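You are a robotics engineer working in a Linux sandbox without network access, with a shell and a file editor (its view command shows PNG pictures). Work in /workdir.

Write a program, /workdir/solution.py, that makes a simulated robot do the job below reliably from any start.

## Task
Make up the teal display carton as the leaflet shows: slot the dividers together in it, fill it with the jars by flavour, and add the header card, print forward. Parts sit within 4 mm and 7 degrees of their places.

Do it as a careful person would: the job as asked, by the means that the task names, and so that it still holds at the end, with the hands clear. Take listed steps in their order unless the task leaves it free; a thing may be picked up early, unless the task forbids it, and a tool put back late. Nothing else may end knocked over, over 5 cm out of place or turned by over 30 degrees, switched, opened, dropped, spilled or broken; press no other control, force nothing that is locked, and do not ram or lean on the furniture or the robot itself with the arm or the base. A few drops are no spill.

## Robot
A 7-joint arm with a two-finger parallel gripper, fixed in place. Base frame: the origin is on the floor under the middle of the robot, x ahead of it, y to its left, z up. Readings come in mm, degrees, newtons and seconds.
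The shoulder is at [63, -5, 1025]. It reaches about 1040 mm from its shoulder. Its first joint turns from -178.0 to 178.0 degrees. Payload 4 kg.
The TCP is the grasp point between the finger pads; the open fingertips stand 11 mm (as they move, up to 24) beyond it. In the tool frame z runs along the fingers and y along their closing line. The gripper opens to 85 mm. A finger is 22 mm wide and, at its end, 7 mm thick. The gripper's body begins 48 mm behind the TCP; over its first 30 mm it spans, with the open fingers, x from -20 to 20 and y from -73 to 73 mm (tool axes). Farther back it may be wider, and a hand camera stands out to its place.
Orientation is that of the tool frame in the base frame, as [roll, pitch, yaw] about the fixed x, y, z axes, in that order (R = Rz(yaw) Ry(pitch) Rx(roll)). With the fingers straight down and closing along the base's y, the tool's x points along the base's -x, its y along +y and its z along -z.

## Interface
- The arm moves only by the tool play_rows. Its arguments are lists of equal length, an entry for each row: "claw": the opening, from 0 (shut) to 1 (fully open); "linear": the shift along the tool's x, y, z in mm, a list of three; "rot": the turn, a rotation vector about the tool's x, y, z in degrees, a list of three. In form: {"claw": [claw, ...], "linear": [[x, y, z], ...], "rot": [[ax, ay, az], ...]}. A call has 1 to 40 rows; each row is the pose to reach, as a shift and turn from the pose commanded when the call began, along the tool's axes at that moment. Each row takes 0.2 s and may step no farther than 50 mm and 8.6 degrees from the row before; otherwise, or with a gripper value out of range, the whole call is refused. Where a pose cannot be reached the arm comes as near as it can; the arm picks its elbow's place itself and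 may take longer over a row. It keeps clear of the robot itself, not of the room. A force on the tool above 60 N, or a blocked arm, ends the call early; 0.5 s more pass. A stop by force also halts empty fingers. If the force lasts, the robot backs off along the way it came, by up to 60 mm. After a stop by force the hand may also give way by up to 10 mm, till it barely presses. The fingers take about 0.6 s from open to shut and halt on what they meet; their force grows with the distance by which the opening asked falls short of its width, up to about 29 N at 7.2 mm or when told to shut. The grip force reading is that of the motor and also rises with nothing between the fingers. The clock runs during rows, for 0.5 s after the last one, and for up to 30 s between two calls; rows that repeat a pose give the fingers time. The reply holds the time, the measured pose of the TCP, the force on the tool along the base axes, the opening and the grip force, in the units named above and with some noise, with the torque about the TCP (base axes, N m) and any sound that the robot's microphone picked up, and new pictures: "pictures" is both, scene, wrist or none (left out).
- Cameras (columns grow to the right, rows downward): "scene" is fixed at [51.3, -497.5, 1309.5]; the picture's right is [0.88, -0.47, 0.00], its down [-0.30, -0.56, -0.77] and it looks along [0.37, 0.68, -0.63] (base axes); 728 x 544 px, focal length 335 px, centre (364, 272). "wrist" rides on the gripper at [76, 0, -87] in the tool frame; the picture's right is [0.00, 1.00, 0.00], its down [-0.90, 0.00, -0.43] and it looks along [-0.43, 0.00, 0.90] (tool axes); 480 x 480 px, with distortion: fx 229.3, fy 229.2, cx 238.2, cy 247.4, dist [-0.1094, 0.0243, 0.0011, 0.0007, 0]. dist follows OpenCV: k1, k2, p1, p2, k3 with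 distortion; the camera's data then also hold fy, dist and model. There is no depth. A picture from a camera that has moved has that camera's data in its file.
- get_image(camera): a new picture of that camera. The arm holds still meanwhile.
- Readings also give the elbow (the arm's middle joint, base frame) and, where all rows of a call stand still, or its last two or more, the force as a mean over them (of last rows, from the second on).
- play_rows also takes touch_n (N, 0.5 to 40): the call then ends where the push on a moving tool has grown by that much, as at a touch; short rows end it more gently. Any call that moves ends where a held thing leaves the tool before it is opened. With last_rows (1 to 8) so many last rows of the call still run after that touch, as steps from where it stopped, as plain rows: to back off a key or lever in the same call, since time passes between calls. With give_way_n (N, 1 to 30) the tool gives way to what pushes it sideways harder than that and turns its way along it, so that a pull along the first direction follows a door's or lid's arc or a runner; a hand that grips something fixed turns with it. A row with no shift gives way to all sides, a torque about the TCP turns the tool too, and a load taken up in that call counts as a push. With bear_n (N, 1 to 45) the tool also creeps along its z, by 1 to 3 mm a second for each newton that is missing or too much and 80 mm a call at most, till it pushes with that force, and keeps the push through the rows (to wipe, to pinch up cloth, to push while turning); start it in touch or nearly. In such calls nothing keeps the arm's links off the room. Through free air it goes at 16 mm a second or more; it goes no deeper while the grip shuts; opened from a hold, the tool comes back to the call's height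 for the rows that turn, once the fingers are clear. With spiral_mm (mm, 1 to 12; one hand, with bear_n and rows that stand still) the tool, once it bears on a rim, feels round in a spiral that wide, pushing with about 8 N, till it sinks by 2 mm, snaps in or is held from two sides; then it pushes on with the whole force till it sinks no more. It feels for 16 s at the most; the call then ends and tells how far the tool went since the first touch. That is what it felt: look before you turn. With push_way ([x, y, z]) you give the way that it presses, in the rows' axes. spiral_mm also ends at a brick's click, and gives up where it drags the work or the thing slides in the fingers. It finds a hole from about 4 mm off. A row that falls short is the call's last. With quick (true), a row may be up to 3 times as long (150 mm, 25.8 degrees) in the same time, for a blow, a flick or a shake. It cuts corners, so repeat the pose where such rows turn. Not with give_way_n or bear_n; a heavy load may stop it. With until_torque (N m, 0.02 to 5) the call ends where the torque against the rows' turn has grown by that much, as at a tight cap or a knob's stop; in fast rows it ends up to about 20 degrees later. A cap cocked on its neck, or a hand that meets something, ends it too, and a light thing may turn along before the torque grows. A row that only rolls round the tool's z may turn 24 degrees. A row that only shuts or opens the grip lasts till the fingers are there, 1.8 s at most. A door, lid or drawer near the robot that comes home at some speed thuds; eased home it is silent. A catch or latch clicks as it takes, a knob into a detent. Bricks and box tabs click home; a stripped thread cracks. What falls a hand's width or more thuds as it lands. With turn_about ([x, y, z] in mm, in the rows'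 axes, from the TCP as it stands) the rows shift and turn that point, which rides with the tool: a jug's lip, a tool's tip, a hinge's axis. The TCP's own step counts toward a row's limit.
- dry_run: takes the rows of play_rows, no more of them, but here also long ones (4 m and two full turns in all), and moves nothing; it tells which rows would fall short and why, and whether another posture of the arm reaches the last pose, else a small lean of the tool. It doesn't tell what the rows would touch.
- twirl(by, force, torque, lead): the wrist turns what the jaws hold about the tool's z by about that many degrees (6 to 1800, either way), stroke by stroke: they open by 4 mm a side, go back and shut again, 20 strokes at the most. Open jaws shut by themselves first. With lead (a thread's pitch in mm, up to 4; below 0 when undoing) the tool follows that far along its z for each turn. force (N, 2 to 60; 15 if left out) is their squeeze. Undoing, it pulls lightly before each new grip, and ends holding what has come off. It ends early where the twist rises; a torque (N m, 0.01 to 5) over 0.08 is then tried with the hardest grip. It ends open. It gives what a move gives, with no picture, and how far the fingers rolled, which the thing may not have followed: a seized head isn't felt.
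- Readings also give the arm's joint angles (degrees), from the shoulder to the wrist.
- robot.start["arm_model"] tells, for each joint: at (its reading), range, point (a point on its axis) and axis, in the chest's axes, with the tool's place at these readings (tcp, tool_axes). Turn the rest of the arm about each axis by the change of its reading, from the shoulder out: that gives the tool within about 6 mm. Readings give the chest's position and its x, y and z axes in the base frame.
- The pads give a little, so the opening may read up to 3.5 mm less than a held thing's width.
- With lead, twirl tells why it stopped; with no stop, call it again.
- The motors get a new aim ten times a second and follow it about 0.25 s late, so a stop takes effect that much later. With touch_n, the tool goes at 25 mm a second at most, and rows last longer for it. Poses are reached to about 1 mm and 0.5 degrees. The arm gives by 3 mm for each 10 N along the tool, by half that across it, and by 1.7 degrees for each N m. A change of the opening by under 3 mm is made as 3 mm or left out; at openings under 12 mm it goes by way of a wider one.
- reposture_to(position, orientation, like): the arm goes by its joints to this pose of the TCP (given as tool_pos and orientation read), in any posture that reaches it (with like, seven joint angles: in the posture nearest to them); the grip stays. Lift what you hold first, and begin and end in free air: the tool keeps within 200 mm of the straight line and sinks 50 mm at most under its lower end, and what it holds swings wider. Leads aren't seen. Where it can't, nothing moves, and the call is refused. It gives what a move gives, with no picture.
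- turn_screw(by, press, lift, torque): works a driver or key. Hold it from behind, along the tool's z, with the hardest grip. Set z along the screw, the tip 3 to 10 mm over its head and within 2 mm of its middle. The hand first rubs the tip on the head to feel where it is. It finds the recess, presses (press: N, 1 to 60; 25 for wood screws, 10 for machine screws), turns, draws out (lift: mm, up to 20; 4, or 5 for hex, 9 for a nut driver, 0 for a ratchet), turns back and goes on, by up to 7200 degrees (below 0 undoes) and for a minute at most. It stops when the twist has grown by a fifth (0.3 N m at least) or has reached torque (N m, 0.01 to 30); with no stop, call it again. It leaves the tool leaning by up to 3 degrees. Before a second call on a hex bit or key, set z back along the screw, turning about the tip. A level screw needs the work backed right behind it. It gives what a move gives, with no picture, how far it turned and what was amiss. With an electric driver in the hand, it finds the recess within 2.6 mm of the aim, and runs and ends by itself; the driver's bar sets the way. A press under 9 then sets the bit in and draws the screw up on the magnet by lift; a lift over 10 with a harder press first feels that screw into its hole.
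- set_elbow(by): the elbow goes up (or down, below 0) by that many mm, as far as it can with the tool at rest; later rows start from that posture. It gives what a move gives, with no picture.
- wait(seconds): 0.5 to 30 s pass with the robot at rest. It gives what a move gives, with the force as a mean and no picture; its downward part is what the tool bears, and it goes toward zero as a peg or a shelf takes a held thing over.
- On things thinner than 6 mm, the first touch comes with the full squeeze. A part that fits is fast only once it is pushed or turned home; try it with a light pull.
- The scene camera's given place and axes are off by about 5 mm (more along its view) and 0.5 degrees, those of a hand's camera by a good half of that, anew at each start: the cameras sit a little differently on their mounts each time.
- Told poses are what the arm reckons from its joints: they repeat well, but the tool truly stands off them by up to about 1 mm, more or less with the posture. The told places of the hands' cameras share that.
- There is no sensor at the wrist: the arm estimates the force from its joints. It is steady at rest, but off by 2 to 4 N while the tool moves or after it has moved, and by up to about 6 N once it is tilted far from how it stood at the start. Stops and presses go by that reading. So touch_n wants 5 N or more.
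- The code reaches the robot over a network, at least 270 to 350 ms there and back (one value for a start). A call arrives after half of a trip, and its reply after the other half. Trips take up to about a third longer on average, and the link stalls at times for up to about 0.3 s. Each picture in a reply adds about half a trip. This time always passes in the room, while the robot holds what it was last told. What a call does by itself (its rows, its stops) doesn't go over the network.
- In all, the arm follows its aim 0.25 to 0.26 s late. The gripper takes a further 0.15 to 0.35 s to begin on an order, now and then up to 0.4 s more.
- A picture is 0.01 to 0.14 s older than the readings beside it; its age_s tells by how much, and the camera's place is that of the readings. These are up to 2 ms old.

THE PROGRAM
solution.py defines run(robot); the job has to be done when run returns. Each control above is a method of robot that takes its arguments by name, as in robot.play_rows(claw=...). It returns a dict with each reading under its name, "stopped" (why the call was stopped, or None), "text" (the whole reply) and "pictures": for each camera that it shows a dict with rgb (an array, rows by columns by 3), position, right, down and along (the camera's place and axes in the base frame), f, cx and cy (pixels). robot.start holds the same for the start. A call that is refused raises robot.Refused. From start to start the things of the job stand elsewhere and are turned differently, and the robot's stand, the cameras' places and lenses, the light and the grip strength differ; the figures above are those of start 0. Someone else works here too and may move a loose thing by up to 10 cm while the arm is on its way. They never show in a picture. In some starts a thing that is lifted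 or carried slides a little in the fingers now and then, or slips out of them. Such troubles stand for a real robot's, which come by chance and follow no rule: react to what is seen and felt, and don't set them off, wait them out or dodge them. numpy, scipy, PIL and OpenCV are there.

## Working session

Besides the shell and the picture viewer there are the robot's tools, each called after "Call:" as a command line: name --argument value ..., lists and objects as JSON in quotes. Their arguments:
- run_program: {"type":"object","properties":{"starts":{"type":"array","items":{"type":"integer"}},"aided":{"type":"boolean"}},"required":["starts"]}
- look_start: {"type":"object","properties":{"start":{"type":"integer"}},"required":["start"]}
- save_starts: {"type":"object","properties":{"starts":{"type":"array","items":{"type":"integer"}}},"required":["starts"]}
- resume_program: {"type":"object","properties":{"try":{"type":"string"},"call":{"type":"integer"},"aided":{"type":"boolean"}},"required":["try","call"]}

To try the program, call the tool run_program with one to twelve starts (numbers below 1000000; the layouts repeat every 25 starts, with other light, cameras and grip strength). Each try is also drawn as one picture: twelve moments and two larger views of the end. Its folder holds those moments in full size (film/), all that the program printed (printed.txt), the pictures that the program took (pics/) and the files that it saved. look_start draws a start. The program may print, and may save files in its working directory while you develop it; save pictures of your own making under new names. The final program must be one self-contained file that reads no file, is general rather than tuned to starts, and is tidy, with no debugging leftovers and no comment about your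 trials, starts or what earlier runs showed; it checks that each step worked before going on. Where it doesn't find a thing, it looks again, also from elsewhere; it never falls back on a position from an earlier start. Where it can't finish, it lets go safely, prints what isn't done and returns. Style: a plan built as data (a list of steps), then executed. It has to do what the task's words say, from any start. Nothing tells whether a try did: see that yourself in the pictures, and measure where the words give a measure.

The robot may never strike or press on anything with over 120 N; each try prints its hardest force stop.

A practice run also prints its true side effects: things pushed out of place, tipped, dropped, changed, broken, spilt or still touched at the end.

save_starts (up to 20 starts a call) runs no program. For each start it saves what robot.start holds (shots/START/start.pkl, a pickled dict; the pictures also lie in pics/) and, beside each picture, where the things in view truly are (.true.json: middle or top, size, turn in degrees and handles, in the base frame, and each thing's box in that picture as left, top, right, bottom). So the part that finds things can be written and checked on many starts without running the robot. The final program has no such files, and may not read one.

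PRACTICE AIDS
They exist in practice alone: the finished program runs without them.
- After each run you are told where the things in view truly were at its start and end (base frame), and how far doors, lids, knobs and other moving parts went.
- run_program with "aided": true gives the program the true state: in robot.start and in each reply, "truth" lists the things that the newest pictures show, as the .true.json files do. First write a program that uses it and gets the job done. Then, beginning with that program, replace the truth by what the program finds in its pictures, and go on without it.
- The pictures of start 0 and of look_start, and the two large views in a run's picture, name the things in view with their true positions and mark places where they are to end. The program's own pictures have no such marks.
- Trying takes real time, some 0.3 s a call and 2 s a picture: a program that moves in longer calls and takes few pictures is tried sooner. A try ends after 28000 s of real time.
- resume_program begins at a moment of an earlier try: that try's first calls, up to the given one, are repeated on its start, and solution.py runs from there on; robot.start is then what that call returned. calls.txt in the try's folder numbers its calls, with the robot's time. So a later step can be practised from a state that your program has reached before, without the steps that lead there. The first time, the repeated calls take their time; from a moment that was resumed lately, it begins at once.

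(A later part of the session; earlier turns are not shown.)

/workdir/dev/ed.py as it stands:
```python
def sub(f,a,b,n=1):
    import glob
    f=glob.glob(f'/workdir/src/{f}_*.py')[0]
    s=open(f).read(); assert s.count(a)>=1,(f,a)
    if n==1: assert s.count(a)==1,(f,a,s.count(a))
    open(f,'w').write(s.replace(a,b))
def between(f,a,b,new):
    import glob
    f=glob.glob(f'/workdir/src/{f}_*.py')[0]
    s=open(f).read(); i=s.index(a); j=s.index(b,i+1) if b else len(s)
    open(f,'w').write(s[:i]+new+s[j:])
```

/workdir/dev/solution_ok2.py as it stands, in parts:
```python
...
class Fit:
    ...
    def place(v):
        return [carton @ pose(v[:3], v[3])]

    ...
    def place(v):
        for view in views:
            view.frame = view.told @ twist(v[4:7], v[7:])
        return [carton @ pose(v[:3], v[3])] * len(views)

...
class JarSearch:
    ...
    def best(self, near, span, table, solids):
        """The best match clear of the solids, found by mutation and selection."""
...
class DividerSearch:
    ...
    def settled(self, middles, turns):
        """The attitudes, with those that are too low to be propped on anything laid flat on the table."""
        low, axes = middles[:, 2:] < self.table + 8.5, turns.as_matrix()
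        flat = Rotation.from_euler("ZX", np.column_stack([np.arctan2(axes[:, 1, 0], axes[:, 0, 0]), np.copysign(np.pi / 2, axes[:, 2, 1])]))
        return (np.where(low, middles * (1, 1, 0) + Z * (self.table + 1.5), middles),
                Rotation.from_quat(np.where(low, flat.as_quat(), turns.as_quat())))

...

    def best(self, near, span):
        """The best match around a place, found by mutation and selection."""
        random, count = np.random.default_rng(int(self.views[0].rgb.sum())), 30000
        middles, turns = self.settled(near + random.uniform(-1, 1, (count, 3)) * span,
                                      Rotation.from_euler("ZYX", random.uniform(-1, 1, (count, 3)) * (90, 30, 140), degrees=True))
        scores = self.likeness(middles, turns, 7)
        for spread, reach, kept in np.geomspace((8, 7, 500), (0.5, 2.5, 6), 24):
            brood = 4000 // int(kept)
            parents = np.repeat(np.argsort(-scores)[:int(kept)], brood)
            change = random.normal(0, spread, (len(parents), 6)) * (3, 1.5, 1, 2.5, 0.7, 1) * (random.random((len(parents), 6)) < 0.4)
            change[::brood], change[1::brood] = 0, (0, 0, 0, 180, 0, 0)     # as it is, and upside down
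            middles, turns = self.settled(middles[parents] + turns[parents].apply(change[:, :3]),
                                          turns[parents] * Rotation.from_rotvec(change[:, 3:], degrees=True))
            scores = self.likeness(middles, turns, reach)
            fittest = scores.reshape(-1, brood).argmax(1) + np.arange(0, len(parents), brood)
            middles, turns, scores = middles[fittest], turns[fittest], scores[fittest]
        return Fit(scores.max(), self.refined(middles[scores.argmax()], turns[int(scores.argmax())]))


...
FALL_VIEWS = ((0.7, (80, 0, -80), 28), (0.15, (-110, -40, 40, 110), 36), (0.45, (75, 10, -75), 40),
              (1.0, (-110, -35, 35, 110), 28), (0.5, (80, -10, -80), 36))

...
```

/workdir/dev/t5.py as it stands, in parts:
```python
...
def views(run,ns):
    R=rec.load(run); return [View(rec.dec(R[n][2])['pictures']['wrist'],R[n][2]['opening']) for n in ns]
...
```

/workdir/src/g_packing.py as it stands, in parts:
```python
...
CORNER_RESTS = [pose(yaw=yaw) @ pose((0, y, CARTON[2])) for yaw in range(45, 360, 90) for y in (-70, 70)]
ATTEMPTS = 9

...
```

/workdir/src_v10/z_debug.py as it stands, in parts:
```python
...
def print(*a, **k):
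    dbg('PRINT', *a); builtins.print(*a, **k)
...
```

Call:
run_program --starts '[743,744,745,746,747,748,749,750,751,752,753,754]'

```text
start 743: the program ran to its end; ended at 862 s after 193 calls; force stops 0; side effects: none; picture: runs/059_start743/film.png
truly, at the start (base frame, mm): display carton middle [634.0, -240.0, 767.0], turned -147.0 degrees; brown divider strip middle [743.0, 46.0, 771.0], turned -149.0 degrees; white divider strip middle [786.0, -24.0, 771.0], turned -149.0 degrees; brown divider strip middle [765.0, 11.0, 771.0], turned -149.0 degrees; white divider strip middle [807.0, -59.0, 771.0], turned -149.0 degrees; header card middle [828.0, -92.0, 821.0], turned -149.0 degrees; orange trial jar middle [721.0, 159.0, 782.0], turned -55.0 degrees; orange trial jar middle [512.0, -63.0, 782.0], turned -56.0 degrees; orange trial jar middle [461.0, -291.0, 782.0], turned 153.0 degrees; lemon trial jar middle [565.0, -1.0, 782.0], turned -62.0 degrees; lemon trial jar middle [357.0, -261.0, 782.0], turned -43.0 degrees; lemon trial jar middle [492.0, -380.0, 782.0], turned -39.0 degrees; guava trial jar middle [639.0, 46.0, 782.0], turned 28.0 degrees; guava trial jar middle [448.0, -119.0, 782.0], turned 9.0 degrees; guava trial jar middle [414.0, -219.0, 782.0], turned -49.0 degrees
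truly, at the end (base frame, mm): display carton middle [630.0, -236.0, 767.0], turned -146.0 degrees; brown divider strip middle [644.0, -256.0, 769.0], turned -146.0 degrees; white divider strip middle [651.0, -217.0, 769.0], turned 125.0 degrees; brown divider strip middle [611.0, -210.0, 769.0], turned -146.0 degrees; white divider strip middle [604.0, -249.0, 769.0], turned 125.0 degrees; header card middle [678.0, -308.0, 819.0], turned -146.0 degrees; orange trial jar middle [706.0, -248.0, 786.0], turned -83.0 degrees; orange trial jar middle [641.0, -154.0, 786.0], turned -113.0 degrees; orange trial jar middle [675.0, -201.0, 786.0], turned -155.0 degrees; lemon trial jar middle [628.0, -234.0, 786.0], turned -42.0 degrees; lemon trial jar middle [596.0, -187.0, 786.0], turned 57.0 degrees; lemon trial jar middle [661.0, -280.0, 786.0], turned -2.0 degrees; guava trial jar middle [613.0, -311.0, 786.0], turned 26.0 degrees; guava trial jar middle [548.0, -217.0, 786.0], turned 89.0 degrees; guava trial jar middle [579.0, -266.0, 786.0], turned -89.0 degrees; drink mix display leaflet middle [895.0, -341.0, 873.0], turned -128.0 degrees
Could not put the guava jar in the front row: the guava jar is not where it was
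The display is made up.

start 744: the program ran to its end; ended at 822 s after 188 calls; force stops 0; side effects: none; picture: runs/059_start744/film.png
truly, at the start (base frame, mm): display carton middle [622.0, -269.0, 767.0], turned -136.0 degrees; brown divider strip middle [714.0, -57.0, 771.0], turned -135.0 degrees; white divider strip middle [772.0, -115.0, 771.0], turned -135.0 degrees; brown divider strip middle [743.0, -86.0, 771.0], turned -135.0 degrees; white divider strip middle [801.0, -144.0, 771.0], turned -135.0 degrees; header card middle [829.0, -171.0, 821.0], turned -135.0 degrees; orange trial jar middle [727.0, 58.0, 782.0], turned -174.0 degrees; orange trial jar middle [526.0, -168.0, 782.0], turned -46.0 degrees; orange trial jar middle [482.0, -342.0, 782.0], turned -132.0 degrees; lemon trial jar middle [579.0, -76.0, 782.0], turned -15.0 degrees; lemon trial jar middle [364.0, -340.0, 782.0], turned -113.0 degrees; lemon trial jar middle [577.0, -511.0, 782.0], turned -165.0 degrees; guava trial jar middle [637.0, -3.0, 782.0], turned 58.0 degrees; guava trial jar middle [455.0, -203.0, 782.0], turned -61.0 degrees; guava trial jar middle [409.0, -276.0, 782.0], turned -49.0 degrees
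truly, at the end (base frame, mm): display carton middle [617.0, -263.0, 767.0], turned -136.0 degrees; brown divider strip middle [634.0, -281.0, 769.0], turned -136.0 degrees; white divider strip middle [635.0, -241.0, 769.0], turned 134.0 degrees; brown divider strip middle [595.0, -240.0, 769.0], turned -136.0 degrees; white divider strip middle [594.0, -280.0, 769.0], turned 134.0 degrees; header card middle [676.0, -326.0, 819.0], turned -137.0 degrees; orange trial jar middle [655.0, -222.0, 786.0], turned 152.0 degrees; orange trial jar middle [615.0, -181.0, 786.0], turned -82.0 degrees; orange trial jar middle [695.0, -263.0, 786.0], turned -116.0 degrees; lemon trial jar middle [614.0, -262.0, 786.0], turned 14.0 degrees; lemon trial jar middle [575.0, -220.0, 786.0], turned -114.0 degrees; lemon trial jar middle [654.0, -303.0, 786.0], turned -119.0 degrees; guava trial jar middle [612.0, -341.0, 786.0], turned 65.0 degrees; guava trial jar middle [534.0, -260.0, 786.0], turned 17.0 degrees; guava trial jar middle [574.0, -301.0, 786.0], turned 40.0 degrees; drink mix display leaflet middle [871.0, -403.0, 873.0], turned -151.0 degrees
The display is made up.

start 745: the program ran to its end; ended at 1195 s after 265 calls; force stops 0; side effects: none; picture: runs/059_start745/film.png
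truly, at the start (base frame, mm): display carton middle [623.0, -149.0, 767.0], turned -150.0 degrees; brown divider strip middle [757.0, 101.0, 771.0], turned -155.0 degrees; white divider strip middle [792.0, 27.0, 771.0], turned -155.0 degrees; brown divider strip middle [774.0, 64.0, 771.0], turned -155.0 degrees; white divider strip middle [809.0, -10.0, 771.0], turned -155.0 degrees; header card middle [826.0, -46.0, 821.0], turned -155.0 degrees; orange trial jar middle [702.0, 211.0, 782.0], turned -137.0 degrees; orange trial jar middle [518.0, -3.0, 782.0], turned -85.0 degrees; orange trial jar middle [494.0, -261.0, 782.0], turned -21.0 degrees; lemon trial jar middle [585.0, 72.0, 782.0], turned -48.0 degrees; lemon trial jar middle [432.0, -196.0, 782.0], turned -74.0 degrees; lemon trial jar middle [563.0, -320.0, 782.0], turned -77.0 degrees; guava trial jar middle [652.0, 115.0, 782.0], turned -27.0 degrees; guava trial jar middle [451.0, -57.0, 782.0], turned 62.0 degrees; guava trial jar middle [366.0, -137.0, 782.0], turned 86.0 degrees
truly, at the end (base frame, mm): display carton middle [619.0, -145.0, 767.0], turned -150.0 degrees; brown divider strip middle [631.0, -167.0, 769.0], turned -150.0 degrees; white divider strip middle [642.0, -128.0, 769.0], turned 120.0 degrees; brown divider strip middle [603.0, -118.0, 769.0], turned -150.0 degrees; white divider strip middle [593.0, -157.0, 769.0], turned 121.0 degrees; header card middle [661.0, -220.0, 819.0], turned -150.0 degrees; orange trial jar middle [694.0, -162.0, 786.0], turned -167.0 degrees; orange trial jar middle [638.0, -65.0, 786.0], turned -57.0 degrees; orange trial jar middle [667.0, -113.0, 786.0], turned 16.0 degrees; lemon trial jar middle [617.0, -142.0, 786.0], turned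 -52.0 degrees; lemon trial jar middle [589.0, -92.0, 786.0], turned -118.0 degrees; lemon trial jar middle [646.0, -192.0, 786.0], turned -54.0 degrees; guava trial jar middle [596.0, -220.0, 786.0], turned -44.0 degrees; guava trial jar middle [568.0, -171.0, 786.0], turned -13.0 degrees; guava trial jar middle [539.0, -121.0, 786.0], turned 11.0 degrees; drink mix display leaflet middle [797.0, -318.0, 873.0], turned -136.0 degrees
Could not slot in the front brown divider: the brown card has slipped out of the fingers
Could not slot in the front brown divider: the brown card has slipped out of the fingers
Could not slot in the front brown divider: the brown card did not go in
The display is made up.

start 746: the program ran to its end; ended at 1438 s after 338 calls; force stops 0; side effects: none; picture: runs/059_start746/film.png
truly, at the start (base frame, mm): display carton middle [585.0, -176.0, 767.0], turned -138.0 degrees; brown divider strip middle [703.0, 105.0, 771.0], turned -149.0 degrees; white divider strip middle [744.0, 34.0, 771.0], turned -149.0 degrees; brown divider strip middle [724.0, 69.0, 771.0], turned -149.0 degrees; white divider strip middle [765.0, -1.0, 771.0], turned -149.0 degrees; header card middle [785.0, -35.0, 821.0], turned -149.0 degrees; orange trial jar middle [633.0, 175.0, 782.0], turned -57.0 degrees; orange trial jar middle [466.0, -27.0, 782.0], turned -159.0 degrees; orange trial jar middle [442.0, -281.0, 782.0], turned 102.0 degrees; lemon trial jar middle [543.0, 23.0, 782.0], turned -41.0 degrees; lemon trial jar middle [389.0, -187.0, 782.0], turned -68.0 degrees; lemon trial jar middle [503.0, -351.0, 782.0], turned 103.0 degrees; guava trial jar middle [509.0, 110.0, 782.0], turned 159.0 degrees; guava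 trial jar middle [423.0, -99.0, 782.0], turned -111.0 degrees; guava trial jar middle [280.0, -183.0, 782.0], turned 54.0 degrees; slotted block middle [746.0, 31.0, 751.0], turned -149.0 degrees
truly, at the end (base frame, mm): display carton middle [584.0, -175.0, 767.0], turned -138.0 degrees; brown divider strip middle [600.0, -194.0, 769.0], turned -138.0 degrees; white divider strip middle [602.0, -154.0, 769.0], turned 132.0 degrees; brown divider strip middle [562.0, -152.0, 769.0], turned -138.0 degrees; white divider strip middle [560.0, -192.0, 769.0], turned 132.0 degrees; header card middle [640.0, -240.0, 819.0], turned -139.0 degrees; orange trial jar middle [660.0, -178.0, 786.0], turned -95.0 degrees; orange trial jar middle [586.0, -92.0, 786.0], turned 123.0 degrees; orange trial jar middle [624.0, -135.0, 786.0], turned 171.0 degrees; lemon trial jar middle [581.0, -173.0, 786.0], turned -147.0 degrees; lemon trial jar middle [542.0, -129.0, 786.0], turned -111.0 degrees; lemon trial jar middle [620.0, -215.0, 786.0], turned 148.0 degrees; guava trial jar middle [574.0, -253.0, 786.0], turned 105.0 degrees; guava trial jar middle [539.0, -210.0, 786.0], turned -24.0 degrees; guava trial jar middle [501.0, -167.0, 786.0], turned -89.0 degrees; drink mix display leaflet middle [814.0, -257.0, 873.0], turned -134.0 degrees
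Could not put the lemon jar in the middle row: the lemon jar has slipped out of the fingers
Could not put the lemon jar in the middle row: the fingers met something on their way to the lemon jar
Could not put the lemon jar in the middle row: the lemon jar has slipped out of the fingers
Could not put the lemon jar in the middle row: the lemon jar has slipped out of the fingers
The display is made up.

start 747: the program ran to its end; ended at 1055 s after 234 calls; force stops 0; side effects: none; picture: runs/059_start747/film.png
truly, at the start (base frame, mm): display carton middle [585.0, -110.0, 767.0], turned -138.0 degrees; brown divider strip middle [709.0, 85.0, 771.0], turned -145.0 degrees; white divider strip middle [756.0, 18.0, 771.0], turned -145.0 degrees; brown divider strip middle [733.0, 51.0, 771.0], turned -145.0 degrees; white divider strip middle [780.0, -16.0, 771.0], turned -145.0 degrees; header card middle [802.0, -48.0, 821.0], turned -145.0 degrees; orange trial jar middle [667.0, 190.0, 782.0], turned 17.0 degrees; orange trial jar middle [472.0, 30.0, 782.0], turned -150.0 degrees; orange trial jar middle [441.0, -260.0, 782.0], turned 21.0 degrees; lemon trial jar middle [556.0, 71.0, 782.0], turned -43.0 degrees; lemon trial jar middle [381.0, -164.0, 782.0], turned 124.0 degrees; lemon trial jar middle [574.0, -337.0, 782.0], turned -22.0 degrees; guava trial jar middle [587.0, 142.0, 782.0], turned -46.0 degrees; guava trial jar middle [404.0, -30.0, 782.0], turned -83.0 degrees; guava trial jar middle [291.0, -81.0, 782.0], turned 9.0 degrees
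truly, at the end (base frame, mm): display carton middle [583.0, -109.0, 767.0], turned -137.0 degrees; brown divider strip middle [600.0, -127.0, 769.0], turned -137.0 degrees; white divider strip middle [602.0, -88.0, 769.0], turned 133.0 degrees; brown divider strip middle [561.0, -86.0, 769.0], turned -137.0 degrees; white divider strip middle [560.0, -126.0, 769.0], turned 133.0 degrees; header card middle [641.0, -173.0, 819.0], turned -137.0 degrees; orange trial jar middle [660.0, -109.0, 786.0], turned -13.0 degrees; orange trial jar middle [583.0, -26.0, 786.0], turned -114.0 degrees; orange trial jar middle [623.0, -68.0, 786.0], turned 92.0 degrees; lemon trial jar middle [580.0, -107.0, 786.0], turned -85.0 degrees; lemon trial jar middle [540.0, -65.0, 786.0], turned 73.0 degrees; lemon trial jar middle [619.0, -148.0, 786.0], turned 14.0 degrees; guava trial jar middle [576.0, -187.0, 786.0], turned -60.0 degrees; guava trial jar middle [539.0, -146.0, 786.0], turned 5.0 degrees; guava trial jar middle [499.0, -101.0, 786.0], turned -153.0 degrees; drink mix display leaflet middle [856.0, -225.0, 873.0], turned -134.0 degrees
Could not slot in the back brown divider: the brown card did not go in
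Could not slot in the front brown divider: the brown card did not go in
Could not slot in the front brown divider: the brown card did not go in
The display is made up.

start 748: the program ran to its end; ended at 822 s after 187 calls; force stops 0; side effects: none; picture: runs/059_start748/film.png
truly, at the start (base frame, mm): display carton middle [626.0, -73.0, 767.0], turned -132.0 degrees; brown divider strip middle [718.0, 148.0, 771.0], turned -137.0 degrees; white divider strip middle [774.0, 88.0, 771.0], turned -137.0 degrees; brown divider strip middle [746.0, 118.0, 771.0], turned -137.0 degrees; white divider strip middle [802.0, 58.0, 771.0], turned -137.0 degrees; header card middle [829.0, 30.0, 821.0], turned -137.0 degrees; orange trial jar middle [676.0, 272.0, 782.0], turned 8.0 degrees; orange trial jar middle [473.0, 36.0, 782.0], turned -5.0 degrees; orange trial jar middle [462.0, -218.0, 782.0], turned -86.0 degrees; lemon trial jar middle [546.0, 89.0, 782.0], turned -24.0 degrees; lemon trial jar middle [403.0, -132.0, 782.0], turned -56.0 degrees; lemon trial jar middle [531.0, -343.0, 782.0], turned 93.0 degrees; guava trial jar middle [635.0, 153.0, 782.0], turned -58.0 degrees; guava trial jar middle [371.0, -16.0, 782.0], turned -151.0 degrees; guava trial jar middle [319.0, -75.0, 782.0], turned -149.0 degrees
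truly, at the end (base frame, mm): display carton middle [621.0, -73.0, 767.0], turned -130.0 degrees; brown divider strip middle [640.0, -90.0, 769.0], turned -130.0 degrees; white divider strip middle [637.0, -50.0, 769.0], turned 140.0 degrees; brown divider strip middle [596.0, -53.0, 769.0], turned -130.0 degrees; white divider strip middle [600.0, -94.0, 769.0], turned 140.0 degrees; header card middle [686.0, -130.0, 819.0], turned -130.0 degrees; orange trial jar middle [698.0, -65.0, 786.0], turned -14.0 degrees; orange trial jar middle [611.0, 8.0, 786.0], turned -77.0 degrees; orange trial jar middle [654.0, -28.0, 786.0], turned -109.0 degrees; lemon trial jar middle [618.0, -72.0, 786.0], turned -69.0 degrees; lemon trial jar middle [573.0, -35.0, 786.0], turned -100.0 degrees; lemon trial jar middle [662.0, -109.0, 786.0], turned 146.0 degrees; guava trial jar middle [624.0, -152.0, 786.0], turned -56.0 degrees; guava trial jar middle [581.0, -115.0, 786.0], turned -55.0 degrees; guava trial jar middle [537.0, -79.0, 786.0], turned -34.0 degrees; drink mix display leaflet middle [834.0, -247.0, 873.0], turned -153.0 degrees
The display is made up.

start 749: the program ran to its end; ended at 838 s after 189 calls; force stops 0; side effects: none; picture: runs/059_start749/film.png
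truly, at the start (base frame, mm): display carton middle [560.0, -170.0, 767.0], turned -48.0 degrees; brown divider strip middle [711.0, 53.0, 771.0], turned -157.0 degrees; white divider strip middle [743.0, -22.0, 771.0], turned -157.0 degrees; brown divider strip middle [727.0, 15.0, 771.0], turned -157.0 degrees; white divider strip middle [760.0, -60.0, 771.0], turned -157.0 degrees; header card middle [775.0, -96.0, 821.0], turned -157.0 degrees; orange trial jar middle [679.0, 144.0, 782.0], turned -10.0 degrees; orange trial jar middle [442.0, -81.0, 782.0], turned -49.0 degrees; orange trial jar middle [421.0, -352.0, 782.0], turned -17.0 degrees; lemon trial jar middle [489.0, -20.0, 782.0], turned 164.0 degrees; lemon trial jar middle [408.0, -247.0, 782.0], turned 39.0 degrees; lemon trial jar middle [513.0, -418.0, 782.0], turned -54.0 degrees; guava trial jar middle [584.0, 83.0, 782.0], turned -11.0 degrees; guava trial jar middle [382.0, -139.0, 782.0], turned -56.0 degrees; guava trial jar middle [325.0, -207.0, 782.0], turned -24.0 degrees; slotted block middle [745.0, -25.0, 751.0], turned -157.0 degrees
truly, at the end (base frame, mm): display carton middle [552.0, -167.0, 767.0], turned -49.0 degrees; brown divider strip middle [571.0, -151.0, 769.0], turned 131.0 degrees; white divider strip middle [531.0, -148.0, 769.0], turned -139.0 degrees; brown divider strip middle [527.0, -188.0, 769.0], turned 131.0 degrees; white divider strip middle [568.0, -191.0, 769.0], turned -139.0 degrees; header card middle [618.0, -111.0, 819.0], turned -49.0 degrees; orange trial jar middle [554.0, -90.0, 786.0], turned -2.0 degrees; orange trial jar middle [468.0, -164.0, 786.0], turned 64.0 degrees; orange trial jar middle [512.0, -127.0, 786.0], turned 19.0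 degrees; lemon trial jar middle [507.0, -207.0, 786.0], turned 129.0 degrees; lemon trial jar middle [550.0, -171.0, 786.0], turned 14.0 degrees; lemon trial jar middle [593.0, -134.0, 786.0], turned -26.0 degrees; guava trial jar middle [630.0, -176.0, 786.0], turned -21.0 degrees; guava trial jar middle [587.0, -214.0, 786.0], turned 39.0 degrees; guava trial jar middle [542.0, -251.0, 786.0], turned 91.0 degrees; drink mix display leaflet middle [839.0, -333.0, 873.0], turned -120.0 degrees
The display is made up.

start 750: the program ran to its end; ended at 843 s after 190 calls; force stops 0; side effects: none; picture: runs/059_start750/film.png
truly, at the start (base frame, mm): display carton middle [611.0, -192.0, 767.0], turned -135.0 degrees; brown divider strip middle [736.0, -29.0, 771.0], turned -136.0 degrees; white divider strip middle [793.0, -88.0, 771.0], turned -136.0 degrees; brown divider strip middle [765.0, -58.0, 771.0], turned -136.0 degrees; white divider strip middle [821.0, -118.0, 771.0], turned -136.0 degrees; header card middle [848.0, -146.0, 821.0], turned -136.0 degrees; orange trial jar middle [736.0, 63.0, 782.0], turned -147.0 degrees; orange trial jar middle [502.0, -54.0, 782.0], turned -55.0 degrees; orange trial jar middle [488.0, -331.0, 782.0], turned -27.0 degrees; lemon trial jar middle [567.0, -6.0, 782.0], turned -37.0 degrees; lemon trial jar middle [448.0, -249.0, 782.0], turned -74.0 degrees; lemon trial jar middle [577.0, -376.0, 782.0], turned -14.0 degrees; guava trial jar middle [649.0, 27.0, 782.0], turned -29.0 degrees; guava trial jar middle [454.0, -118.0, 782.0], turned 138.0 degrees; guava trial jar middle [331.0, -239.0, 782.0], turned -50.0 degrees
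truly, at the end (base frame, mm): display carton middle [608.0, -190.0, 767.0], turned -135.0 degrees; brown divider strip middle [626.0, -207.0, 769.0], turned -135.0 degrees; white divider strip middle [626.0, -167.0, 769.0], turned 135.0 degrees; brown divider strip middle [586.0, -167.0, 769.0], turned -135.0 degrees; white divider strip middle [585.0, -207.0, 769.0], turned 135.0 degrees; header card middle [668.0, -252.0, 819.0], turned -135.0 degrees; orange trial jar middle [646.0, -147.0, 786.0], turned -172.0 degrees; orange trial jar middle [606.0, -106.0, 786.0], turned -2.0 degrees; orange trial jar middle [686.0, -188.0, 786.0], turned -2.0 degrees; lemon trial jar middle [605.0, -187.0, 786.0], turned -8.0 degrees; lemon trial jar middle [566.0, -147.0, 786.0], turned 5.0 degrees; lemon trial jar middle [646.0, -228.0, 786.0], turned 34.0 degrees; guava trial jar middle [605.0, -268.0, 786.0], turned -21.0 degrees; guava trial jar middle [565.0, -227.0, 786.0], turned -142.0 degrees; guava trial jar middle [525.0, -187.0, 786.0], turned 70.0 degrees; drink mix display leaflet middle [823.0, -412.0, 873.0], turned -140.0 degrees
The display is made up.

start 751: the program ran to its end; ended at 877 s after 201 calls; force stops 0; side effects: none; picture: runs/059_start751/film.png
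truly, at the start (base frame, mm): display carton middle [620.0, -198.0, 767.0], turned -144.0 degrees; brown divider strip middle [749.0, 72.0, 771.0], turned -166.0 degrees; white divider strip middle [768.0, -7.0, 771.0], turned -166.0 degrees; brown divider strip middle [759.0, 33.0, 771.0], turned -166.0 degrees; white divider strip middle [778.0, -47.0, 771.0], turned -166.0 degrees; header card middle [788.0, -85.0, 821.0], turned -166.0 degrees; orange trial jar middle [716.0, 178.0, 782.0], turned -51.0 degrees; orange trial jar middle [476.0, -43.0, 782.0], turned -47.0 degrees; orange trial jar middle [486.0, -304.0, 782.0], turned -25.0 degrees; lemon trial jar middle [520.0, 44.0, 782.0], turned 25.0 degrees; lemon trial jar middle [371.0, -237.0, 782.0], turned -71.0 degrees; lemon trial jar middle [576.0, -389.0, 782.0], turned -28.0 degrees; guava trial jar middle [577.0, 92.0, 782.0], turned -43.0 degrees; guava trial jar middle [397.0, -148.0, 782.0], turned -55.0 degrees; guava trial jar middle [301.0, -180.0, 782.0], turned 164.0 degrees; drink mix display leaflet middle [786.0, -400.0, 873.0], turned -139.0 degrees
truly, at the end (base frame, mm): display carton middle [614.0, -196.0, 767.0], turned -144.0 degrees; brown divider strip middle [630.0, -215.0, 769.0], turned -144.0 degrees; white divider strip middle [636.0, -176.0, 769.0], turned 126.0 degrees; brown divider strip middle [596.0, -170.0, 769.0], turned -144.0 degrees; white divider strip middle [590.0, -209.0, 769.0], turned 127.0 degrees; header card middle [664.0, -266.0, 819.0], turned -144.0 degrees; orange trial jar middle [691.0, -204.0, 786.0], turned -87.0 degrees; orange trial jar middle [626.0, -112.0, 786.0], turned 7.0 degrees; orange trial jar middle [660.0, -160.0, 786.0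], turned 18.0 degrees; lemon trial jar middle [612.0, -193.0, 786.0], turned 57.0 degrees; lemon trial jar middle [577.0, -146.0, 786.0], turned -110.0 degrees; lemon trial jar middle [646.0, -239.0, 786.0], turned 12.0 degrees; guava trial jar middle [600.0, -272.0, 786.0], turned -74.0 degrees; guava trial jar middle [565.0, -225.0, 786.0], turned -114.0 degrees; guava trial jar middle [532.0, -179.0, 786.0], turned 105.0 degrees; drink mix display leaflet middle [786.0, -400.0, 873.0], turned -139.0 degrees
Could not slot in the back brown divider: the brown card did not go in
The display is made up.

start 752: the program ran to its end; ended at 835 s after 190 calls; force stops 0; side effects: none; picture: runs/059_start752/film.png
truly, at the start (base frame, mm): display carton middle [565.0, -240.0, 767.0], turned -131.0 degrees; brown divider strip middle [745.0, -4.0, 771.0], turned -158.0 degrees; white divider strip middle [775.0, -80.0, 771.0], turned -158.0 degrees; brown divider strip middle [760.0, -42.0, 771.0], turned -158.0 degrees; white divider strip middle [790.0, -119.0, 771.0], turned -158.0 degrees; header card middle [805.0, -155.0, 821.0], turned -158.0 degrees; orange trial jar middle [711.0, 93.0, 782.0], turned -47.0 degrees; orange trial jar middle [461.0, -86.0, 782.0], turned -54.0 degrees; orange trial jar middle [366.0, -365.0, 782.0], turned 70.0 degrees; lemon trial jar middle [529.0, -32.0, 782.0], turned -37.0 degrees; lemon trial jar middle [364.0, -248.0, 782.0], turned 112.0 degrees; lemon trial jar middle [497.0, -418.0, 782.0], turned 70.0 degrees; guava trial jar middle [581.0, 48.0, 782.0], turned -119.0 degrees; guava trial jar middle [334.0, -160.0, 782.0], turned 84.0 degrees; guava trial jar middle [271.0, -225.0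, 782.0], turned 115.0 degrees
truly, at the end (base frame, mm): display carton middle [566.0, -236.0, 767.0], turned -132.0 degrees; brown divider strip middle [585.0, -252.0, 769.0], turned -132.0 degrees; white divider strip middle [582.0, -212.0, 769.0], turned 138.0 degrees; brown divider strip middle [542.0, -215.0, 769.0], turned -132.0 degrees; white divider strip middle [545.0, -255.0, 769.0], turned 139.0 degrees; header card middle [630.0, -294.0, 819.0], turned -132.0 degrees; orange trial jar middle [644.0, -228.0, 786.0], turned -76.0 degrees; orange trial jar middle [558.0, -152.0, 786.0], turned -138.0 degrees; orange trial jar middle [601.0, -191.0, 786.0], turned 61.0 degrees; lemon trial jar middle [563.0, -233.0, 786.0], turned -73.0 degrees; lemon trial jar middle [520.0, -195.0, 786.0], turned 86.0 degrees; lemon trial jar middle [606.0, -270.0, 786.0], turned 121.0 degrees; guava trial jar middle [568.0, -314.0, 786.0], turned -138.0 degrees; guava trial jar middle [526.0, -275.0, 786.0], turned -152.0 degrees; guava trial jar middle [483.0, -238.0, 786.0], turned 79.0 degrees; drink mix display leaflet middle [760.0, -430.0, 873.0], turned -137.0 degrees
The display is made up.

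start 753: the program ran to its end; ended at 903 s after 207 calls; force stops 0; side effects: none; picture: runs/059_start753/film.png
truly, at the start (base frame, mm): display carton middle [673.0, -199.0, 767.0], turned -93.0 degrees; brown divider strip middle [583.0, 28.0, 771.0], turned -89.0 degrees; white divider strip middle [665.0, 29.0, 771.0], turned -89.0 degrees; brown divider strip middle [624.0, 28.0, 771.0], turned -89.0 degrees; white divider strip middle [706.0, 29.0, 771.0], turned -89.0 degrees; header card middle [745.0, 29.0, 821.0], turned -89.0 degrees; orange trial jar middle [637.0, 195.0, 782.0], turned 75.0 degrees; orange trial jar middle [507.0, -191.0, 782.0], turned -83.0 degrees; orange trial jar middle [670.0, -366.0, 782.0], turned 82.0 degrees; lemon trial jar middle [516.0, -113.0, 782.0], turned 24.0 degrees; lemon trial jar middle [583.0, -348.0, 782.0], turned -112.0 degrees; lemon trial jar middle [812.0, -363.0, 782.0], turned 58.0 degrees; guava trial jar middle [501.0, -12.0, 782.0], turned 5.0 degrees; guava trial jar middle [498.0, -282.0, 782.0], turned 74.0 degrees; guava trial jar middle [506.0, -365.0, 782.0], turned 79.0 degrees; slotted block middle [668.0, 29.0, 751.0], turned -89.0 degrees
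truly, at the end (base frame, mm): display carton middle [670.0, -195.0, 767.0], turned -98.0 degrees; brown divider strip middle [695.0, -198.0, 769.0], turned 82.0 degrees; white divider strip middle [670.0, -166.0, 769.0], turned 173.0 degrees; brown divider strip middle [638.0, -191.0, 769.0], turned 82.0 degrees; white divider strip middle [662.0, -223.0, 769.0], turned 173.0 degrees; header card middle [755.0, -208.0, 819.0], turned -98.0 degrees; orange trial jar middle [675.0, -138.0, 786.0], turned 44.0 degrees; orange trial jar middle [618.0, -131.0, 786.0], turned -39.0 degrees; orange trial jar middle [731.0, -146.0, 786.0], turned 97.0 degrees; lemon trial jar middle [669.0, -194.0, 786.0], turned 33.0 degrees; lemon trial jar middle [724.0, -204.0, 786.0], turned -142.0 degrees; lemon trial jar middle [609.0, -188.0, 786.0], turned 123.0 degrees; guava trial jar middle [602.0, -244.0, 786.0], turned -8.0 degrees; guava trial jar middle [659.0, -252.0, 786.0], turned 120.0 degrees; guava trial jar middle [717.0, -260.0, 786.0], turned 59.0 degrees; slotted block middle [667.0, 26.0, 751.0], turned -90.0 degrees
Could not slot in the back brown divider: the brown card has slipped out of the fingers
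The display is made up.

start 754: the program ran to its end; ended at 856 s after 190 calls; force stops 0; side effects: none; picture: runs/059_start754/film.png
truly, at the start (base frame, mm): display carton middle [613.0, -155.0, 767.0], turned 137.0 degrees; brown divider strip middle [732.0, 22.0, 771.0], turned -129.0 degrees; white divider strip middle [796.0, -29.0, 771.0], turned -129.0 degrees; brown divider strip middle [764.0, -4.0, 771.0], turned -129.0 degrees; white divider strip middle [828.0, -55.0, 771.0], turned -129.0 degrees; header card middle [858.0, -79.0, 821.0], turned -129.0 degrees; orange trial jar middle [680.0, 127.0, 782.0], turned 172.0 degrees; orange trial jar middle [502.0, -64.0, 782.0], turned 118.0 degrees; orange trial jar middle [438.0, -302.0, 782.0], turned -36.0 degrees; lemon trial jar middle [534.0, 27.0, 782.0], turned -34.0 degrees; lemon trial jar middle [399.0, -230.0, 782.0], turned 135.0 degrees; lemon trial jar middle [540.0, -383.0, 782.0], turned 117.0 degrees; guava trial jar middle [608.0, 86.0, 782.0], turned -52.0 degrees; guava trial jar middle [398.0, -102.0, 782.0], turned 3.0 degrees; guava trial jar middle [342.0, -177.0, 782.0], turned -93.0 degrees
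truly, at the end (base frame, mm): display carton middle [599.0, -149.0, 767.0], turned 137.0 degrees; brown divider strip middle [583.0, -167.0, 769.0], turned 137.0 degrees; white divider strip middle [623.0, -166.0, 769.0], turned -133.0 degrees; brown divider strip middle [623.0, -126.0, 769.0], turned 137.0 degrees; white divider strip middle [582.0, -126.0, 769.0], turned -134.0 degrees; header card middle [540.0, -211.0, 819.0], turned 137.0 degrees; orange trial jar middle [604.0, -225.0, 786.0], turned 141.0 degrees; orange trial jar middle [683.0, -145.0, 786.0], turned -172.0 degrees; orange trial jar middle [645.0, -186.0, 786.0], turned -27.0 degrees; lemon trial jar middle [603.0, -147.0, 786.0], turned -83.0 degrees; lemon trial jar middle [641.0, -104.0, 786.0], turned 147.0 degrees; lemon trial jar middle [564.0, -187.0, 786.0], turned 137.0 degrees; guava trial jar middle [521.0, -147.0, 786.0], turned -121.0 degrees; guava trial jar middle [561.0, -105.0, 786.0], turned -145.0 degrees; guava trial jar middle [600.0, -65.0, 786.0], turned 129.0 degrees; drink mix display leaflet middle [787.0, -403.0, 873.0], turned -130.0 degrees
The display is made up.
```

```bash
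cd /workdir && cp -r src src_v11 && ls runs/043_start703/film | tr '\n' ' '; python3 - <<'E'
import cv2,numpy as np
T=[]
for r in ('032_start404','043_start703','043_start704'):
    im=cv2.imread(f'/workdir/runs/{r}/film.png'); T.append(np.hstack([im[600:1000,300:590],im[600:1000,760:1160]]))
    print(open(f'/workdir/runs/{r}/printed.txt').read().split('header')[0][-60:].replace('\n',' | '), [l for l in open(f'/workdir/runs/{r}/printed.txt') if 'header' in l][:2])
cv2.imwrite('/workdir/dev/m.png',cv2.resize(np.hstack(T),None,fx=0.75,fy=0.75,interpolation=cv2.INTER_AREA))
E
for r in 043_start703 043_start704 037_start614 037_start620; do grep -B4 -m1 "header card has slipped" runs/$r/log.txt | grep "#" | cut -c1-200; done
```

```text
00_0s.png 01_22s.png 02_50s.png 03_78s.png 04_116s.png 05_150s.png 06_181s.png 07_245s.png 08_306s.png 09_381s.png 10_485s.png 11_577s.png e front row: no guava jar is within reach | Could not add the  ['Could not add the header card, print forward: the header card is not in its place\n', 'Could not add the header card, print forward: the header card has fallen where it cannot be picked up\n']
Could not set the  ['Could not set the header aside to make room for the hand: the header card has slipped out of the fingers\n', 'Could not set the header aside to make room for the hand: the header card has fallen where it cannot be picked up\n']
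 guava jar has slipped out of the fingers | Could not add the  ['Could not add the header card, print forward: the header card did not go in\n', 'Could not add the header card, print forward: the header card has slipped out of the fingers\n']
  #71 play_ 17 P t327 [728.2 28.1 995] F [-0.7 -0.5 0] op 0.00 q [3 58 22 22 -26 102 -86] stopped in row 4: the held thing left the tool; the commanded pose is  
  #202 play_ 40 T t873 [741.8 35 939.2] F [-0.4 0.4 0.6] op 0.00 q [-3 55 -9 40 2 81 50] stopped in row 30: the held thing left the tool; the commanded pose is 
  #82 play_ 8 P t385 [743.9 33 943.7] F [-0.6 -0.1 1.4] op 0.00 q [-21 44 -32 73 10 43 26] stopped in row 4: the held thing left the tool; the commanded pose is  
  #87 play_ 17 P t403 [822.8 -50.9 992.7] F [0.1 -0.7 1.7] op 0.00 q [-10 58 -7 25 -5 79 32] stopped in row 4: the held thing left the tool; the commanded pose is  
```

View /workdir/dev/m.png

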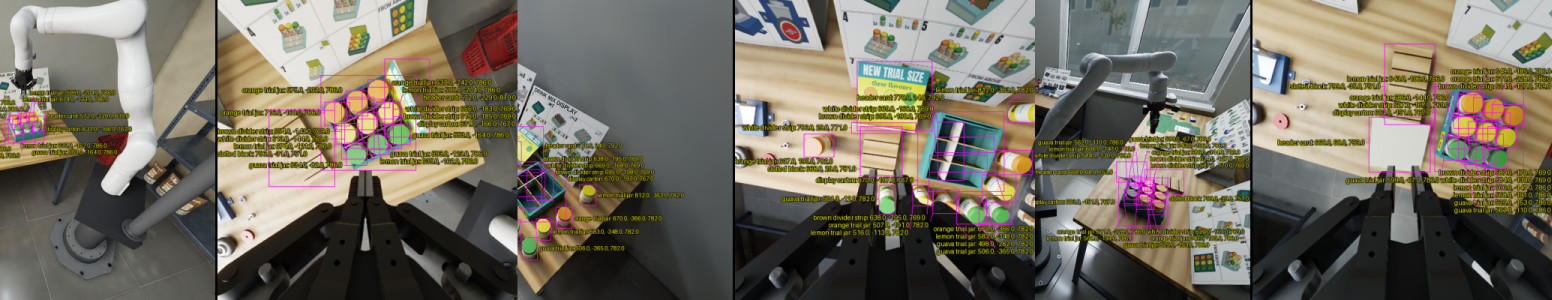

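```bash
cd /workdir/dev && cat falls.py | head -24 && (time python3 grab.py 055) 2>&1 | tail -5
```

```text
import pickle,glob,sys,numpy as np,cv2,types
S=types.ModuleType('S'); sys.modules['S']=S
src=''.join(open(f).read() for f in sorted(glob.glob('/workdir/src/[a-y]_*.py')))
exec(compile(src+'\ndef dbg(*a): pass\n','S','exec'),S.__dict__)
from S import *
def load(pat='0[5-9]*'):
    out=[]
    for p in sorted(glob.glob(f'/workdir/runs/{pat}/falls.pkl')):
        f=open(p,'rb'); k=0; seen=[]
        while True:
            try: d=pickle.load(f)
            except EOFError: break
            vs=[]
            for v in d['views']:
                w=View.__new__(View); w.__dict__.update(v); w.rgb=np.float32(w.rgb); vs.append(w)
            d['views']=vs; d['solids']=[Solid(**s) for s in d['solids']]; d['name']=p.split('/')[-2][1:3]+'_'+p.split('/')[-2][-3:]+'abcdefghijklmnop'[k]; k+=1
            d['loose']=[t for t in d['truth'] if min(np.linalg.norm(apply(s.frame,Z*25)-t['centre']) for s in d['solids'])>6]
            d['mine']=[t for t in d['loose'] if d['kind'] in t['name']]
            if d['mine']: out.append(d)
    return out
def crop(v,c,r=110,size=200,frames=(),kind='brown'):
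    p=v.project(np.array(c,float)); im=cv2.getRectSubPix(np.uint8(v.rgb),(2*r,2*r),tuple(map(float,p)))[:,:,::-1]
    im=cv2.resize(im,(size,size),interpolation=cv2.INTER_AREA if size<2*r else cv2.INTER_CUBIC)
    for f in frames:
Still running in the background as job /tmp/bash_jobs.1000/7d21a96f8757 (pid 23701).
```

```bash
cd /workdir/dev && tail -5 /tmp/bash_jobs.1000/7d21a96f8757/stdout | head -3 && timeout 560 python3 f1.py 55_ | cut -c1-2500
```

```text
[8, 4, 5, 10, 10, 2, 4, 10]

real	10m44.044s
good [55, 56, 57, 64, 65, 65, 66, 66, 67, 67, 68, 68, 68, 70, 70, 71, 71, 71, 72, 73, 74, 75, 76, 78, 78, 79, 79, 80, 82, 82] time 13.0
55_713e 0.36 d193 y16 t158/10 m68 | 55_713f 0.44 d198 y10 t131/10 m55 | 55_713g 0.51 d10 y-0 t20/10 m20 | 55_713h 0.56 d7 y-1 t11/10 m9 | 55_723c 0.40 d179 y-5 t120/13 m60 | 55_725c 0.37 d167 y-4 t139/31 m1 | 55_725d 0.36 d304 y-1 t147/31 m99 | 55_725e 0.40 d182 y1 t116/31 m45 | 55_725f 0.40 d180 y-15 t33/31 m55 | 55_725h 0.42 d217 y4 t41/31 m1 | 55_725i 0.37 d317 y-5 t-8/31 m99 | 55_725j 0.39 d9 y-2 t120/31 m45 | 55_726a 0.39 d113 y1 t125/19 m61 | 55_726b 0.38 d199 y7 t145/19 m220 | 55_726c 0.41 d154 y7 t-17/19 m134 | 55_726d 0.42 d150 y6 t34/19 m26 | 55_726e 0.40 d183 y6 t141/19 m119 | 55_726f 0.44 d136 y-1 t59/19 m61 | 55_726g 0.37 d176 y6 t71/19 m220 | 55_726h 0.40 d129 y5 t39/19 m134 | 55_726i 0.42 d150 y6 t38/19 m26 | 55_726j 0.38 d141 y5 t142/19 m119 | 55_727b 0.60 d5 y-1 t-11/50 m2
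```

```bash
cd /workdir/dev && python3 - <<'E'
from ed import *
sub('c','''    def best(self, near, span):
        """The best match around a place, found by mutation and selection."""
        random, count = np.random.default_rng(int(self.views[0].rgb.sum())), 30000
        middles, turns = self.settled(near + random.uniform(-1, 1, (count, 3)) * span,
                                      Rotation.from_euler("ZYX", random.uniform(-1, 1, (count, 3)) * (90, 30, 140), degrees=True))
''','''    def best(self, near, span):
        """The best match around a place.  A divider that stands on edge shows less of itself, and is sought apart."""
        return max(self.evolved(near, span, lean) for lean in (8,))

    def evolved(self, near, span, lean):
        """A match that is bred, by mutation and selection, from attitudes that lean by up to so much."""
        random, count = np.random.default_rng(int(self.views[0].rgb.sum())), 30000
        middles, turns = self.settled(near + random.uniform(-1, 1, (count, 3)) * span,
                                      Rotation.from_euler("ZYX", random.uniform(-1, 1, (count, 3)) * (90, 35, lean), degrees=True))
''')
E
timeout 560 python3 f1.py 55_713 55_723c 55_725 55_726 | cut -c1-1500
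```

```text
good [51, 52, 54, 54, 55, 56, 56, 56, 57, 57, 59, 59, 60, 66, 70, 72, 74, 78, 79, 80] time 14.0
55_713e 0.40 d10 y-1 t13/10 m68 | 55_713f 0.43 d199 y11 t144/10 m55 | 55_713g 0.55 d6 y-1 t12/10 m20 | 55_725h 0.41 d200 y-1 t128/31 m1 | 55_726b 0.40 d155 y5 t-18/19 m220 | 55_726c 0.41 d154 y7 t-17/19 m134 | 55_726e 0.40 d183 y7 t141/19 m119 | 55_726g 0.38 d158 y6 t153/19 m220 | 55_726j 0.40 d133 y4 t144/19 m119
```

View /workdir/dev/m.png

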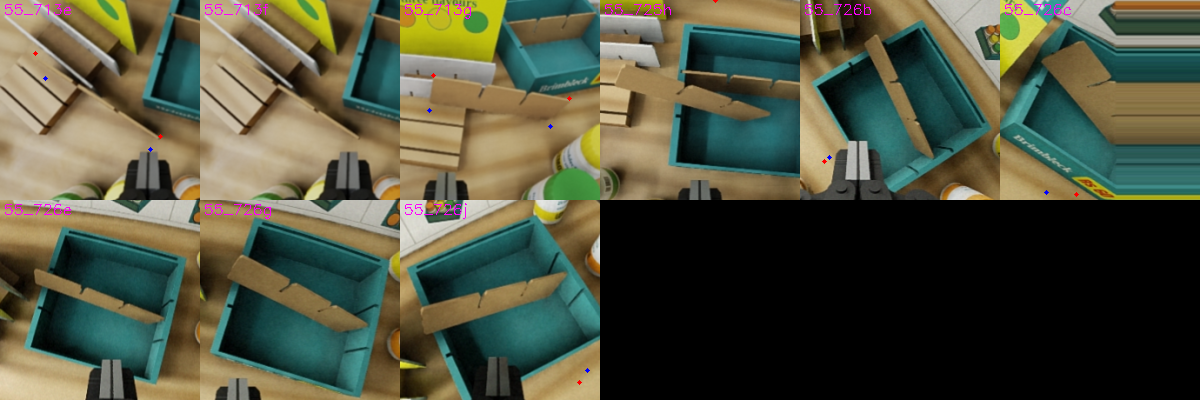

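```bash
cd /workdir/dev && python3 - <<'E'
from ed import *
sub('c','for lean in (8,))','for lean in (140, 8))')
sub('f','''(1.0, (-110, -35, 35, 110), 28), (0.5, (80, -10, -80), 36))''','''(1.0, (-110, -35, 35, 110), 28), (0.5, (80, -10, -80), 36), (0.0, (-110, -45, 45, 110), 32))''')
sub('g','ATTEMPTS = 9','ATTEMPTS = 12')
E
cd .. ; for s in 713 727 730 722; do echo $s; grep -h -B3 "PRINT.*\(did not get\|did not shut\)" runs/055_start$s/log.txt | grep -v "^--" | cut -c1-210; done; grep -h -B5 "fingers met" runs/059_start746/log.txt | cut -c1-200
```

```text
713
      miss [0.07 0.66 -0.17] [-0.1 -0.14 -0.04]
  #43 play_ 5  t194 [691.2 131.4 825.2] F [0.3 -0.3 -0.6] op 56.30 q [27 57 20 59 -3 64 7]  
      miss [-0.24 -0.2 -0.32] [-0.08 -0.21 -0.05]
PRINT Could not slot in the back brown divider: the fingers did not shut on the brown card
===== slot in the front brown divider
  #96 play_ 16 P t450 [695.2 150.1 874.6] F [0.7 0.2 1.3] op 14.80 q [61 68 77 80 -49 52 -30]  
      miss [-3.69 -0.08 -3.84] [-0.03 -0.16 0.4]
PRINT Could not slot in the front brown divider: the hand did not get where it should
727
fit_card 0.00 0.00 [0] [70]
  #63 play_ 12 P t308 [505 -235.1 969.7] F [-2 -0.6 -1.8] op 0.00 q [10 33 63 94 -40 65 54]  
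      miss [0.18 1.7 -3.77] [-0.16 0.57 0.2]
PRINT Could not slot in the back brown divider: the hand did not get where it should
730
  #99 play_ 6  t472 [527.9 454.8 846.5] F [0.5 0.3 -1] op 57.80 q [48 72 15 20 -10 101 18]  
      TRUE header card (511.0, 586.0, 821.0) -40.00 4
      miss [-0.13 0.52 -1.32] [-0.05 0.6 0.14]
PRINT Could not slot in the front brown divider: the fingers did not shut on the brown card
      miss [-0.25 -0.16 -0.43] [0.19 0.06 0]
  #123 play_ 5  t594 [455.7 322.5 822] F [0.5 1.4 0.1] op 58.90 q [47 48 10 77 -4 66 23]  
      miss [0.07 0.29 0.02] [0.05 -0.05 0]
PRINT Could not slot in the front brown divider: the fingers did not shut on the brown card
722
      miss [0.01 -0.05 -0.2] [-0.09 0.02 0.13]
  #142 play_ 23 T t631 [630.8 30 825.4] F [2.4 1.4 0.6] op 61.60 q [4 64 17 44 -21 95 20] stopped in row 13: the force on the tool changed by as much as was ask 
      miss [-16.28 10.72 49.08] [0.05 -0.43 0.42]
  #143 play_ 5  t632 [630.7 29.7 875.2] F [0 0.2 -0.4] op 61.60 q [4 62 17 40 -21 101 18]  
      miss [-0.1 -0.32 -0.18] [-0.17 0.47 -0.2]
PRINT Could not put the lemon jar in the middle row: the fingers met something on their way to the lemon jar
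```

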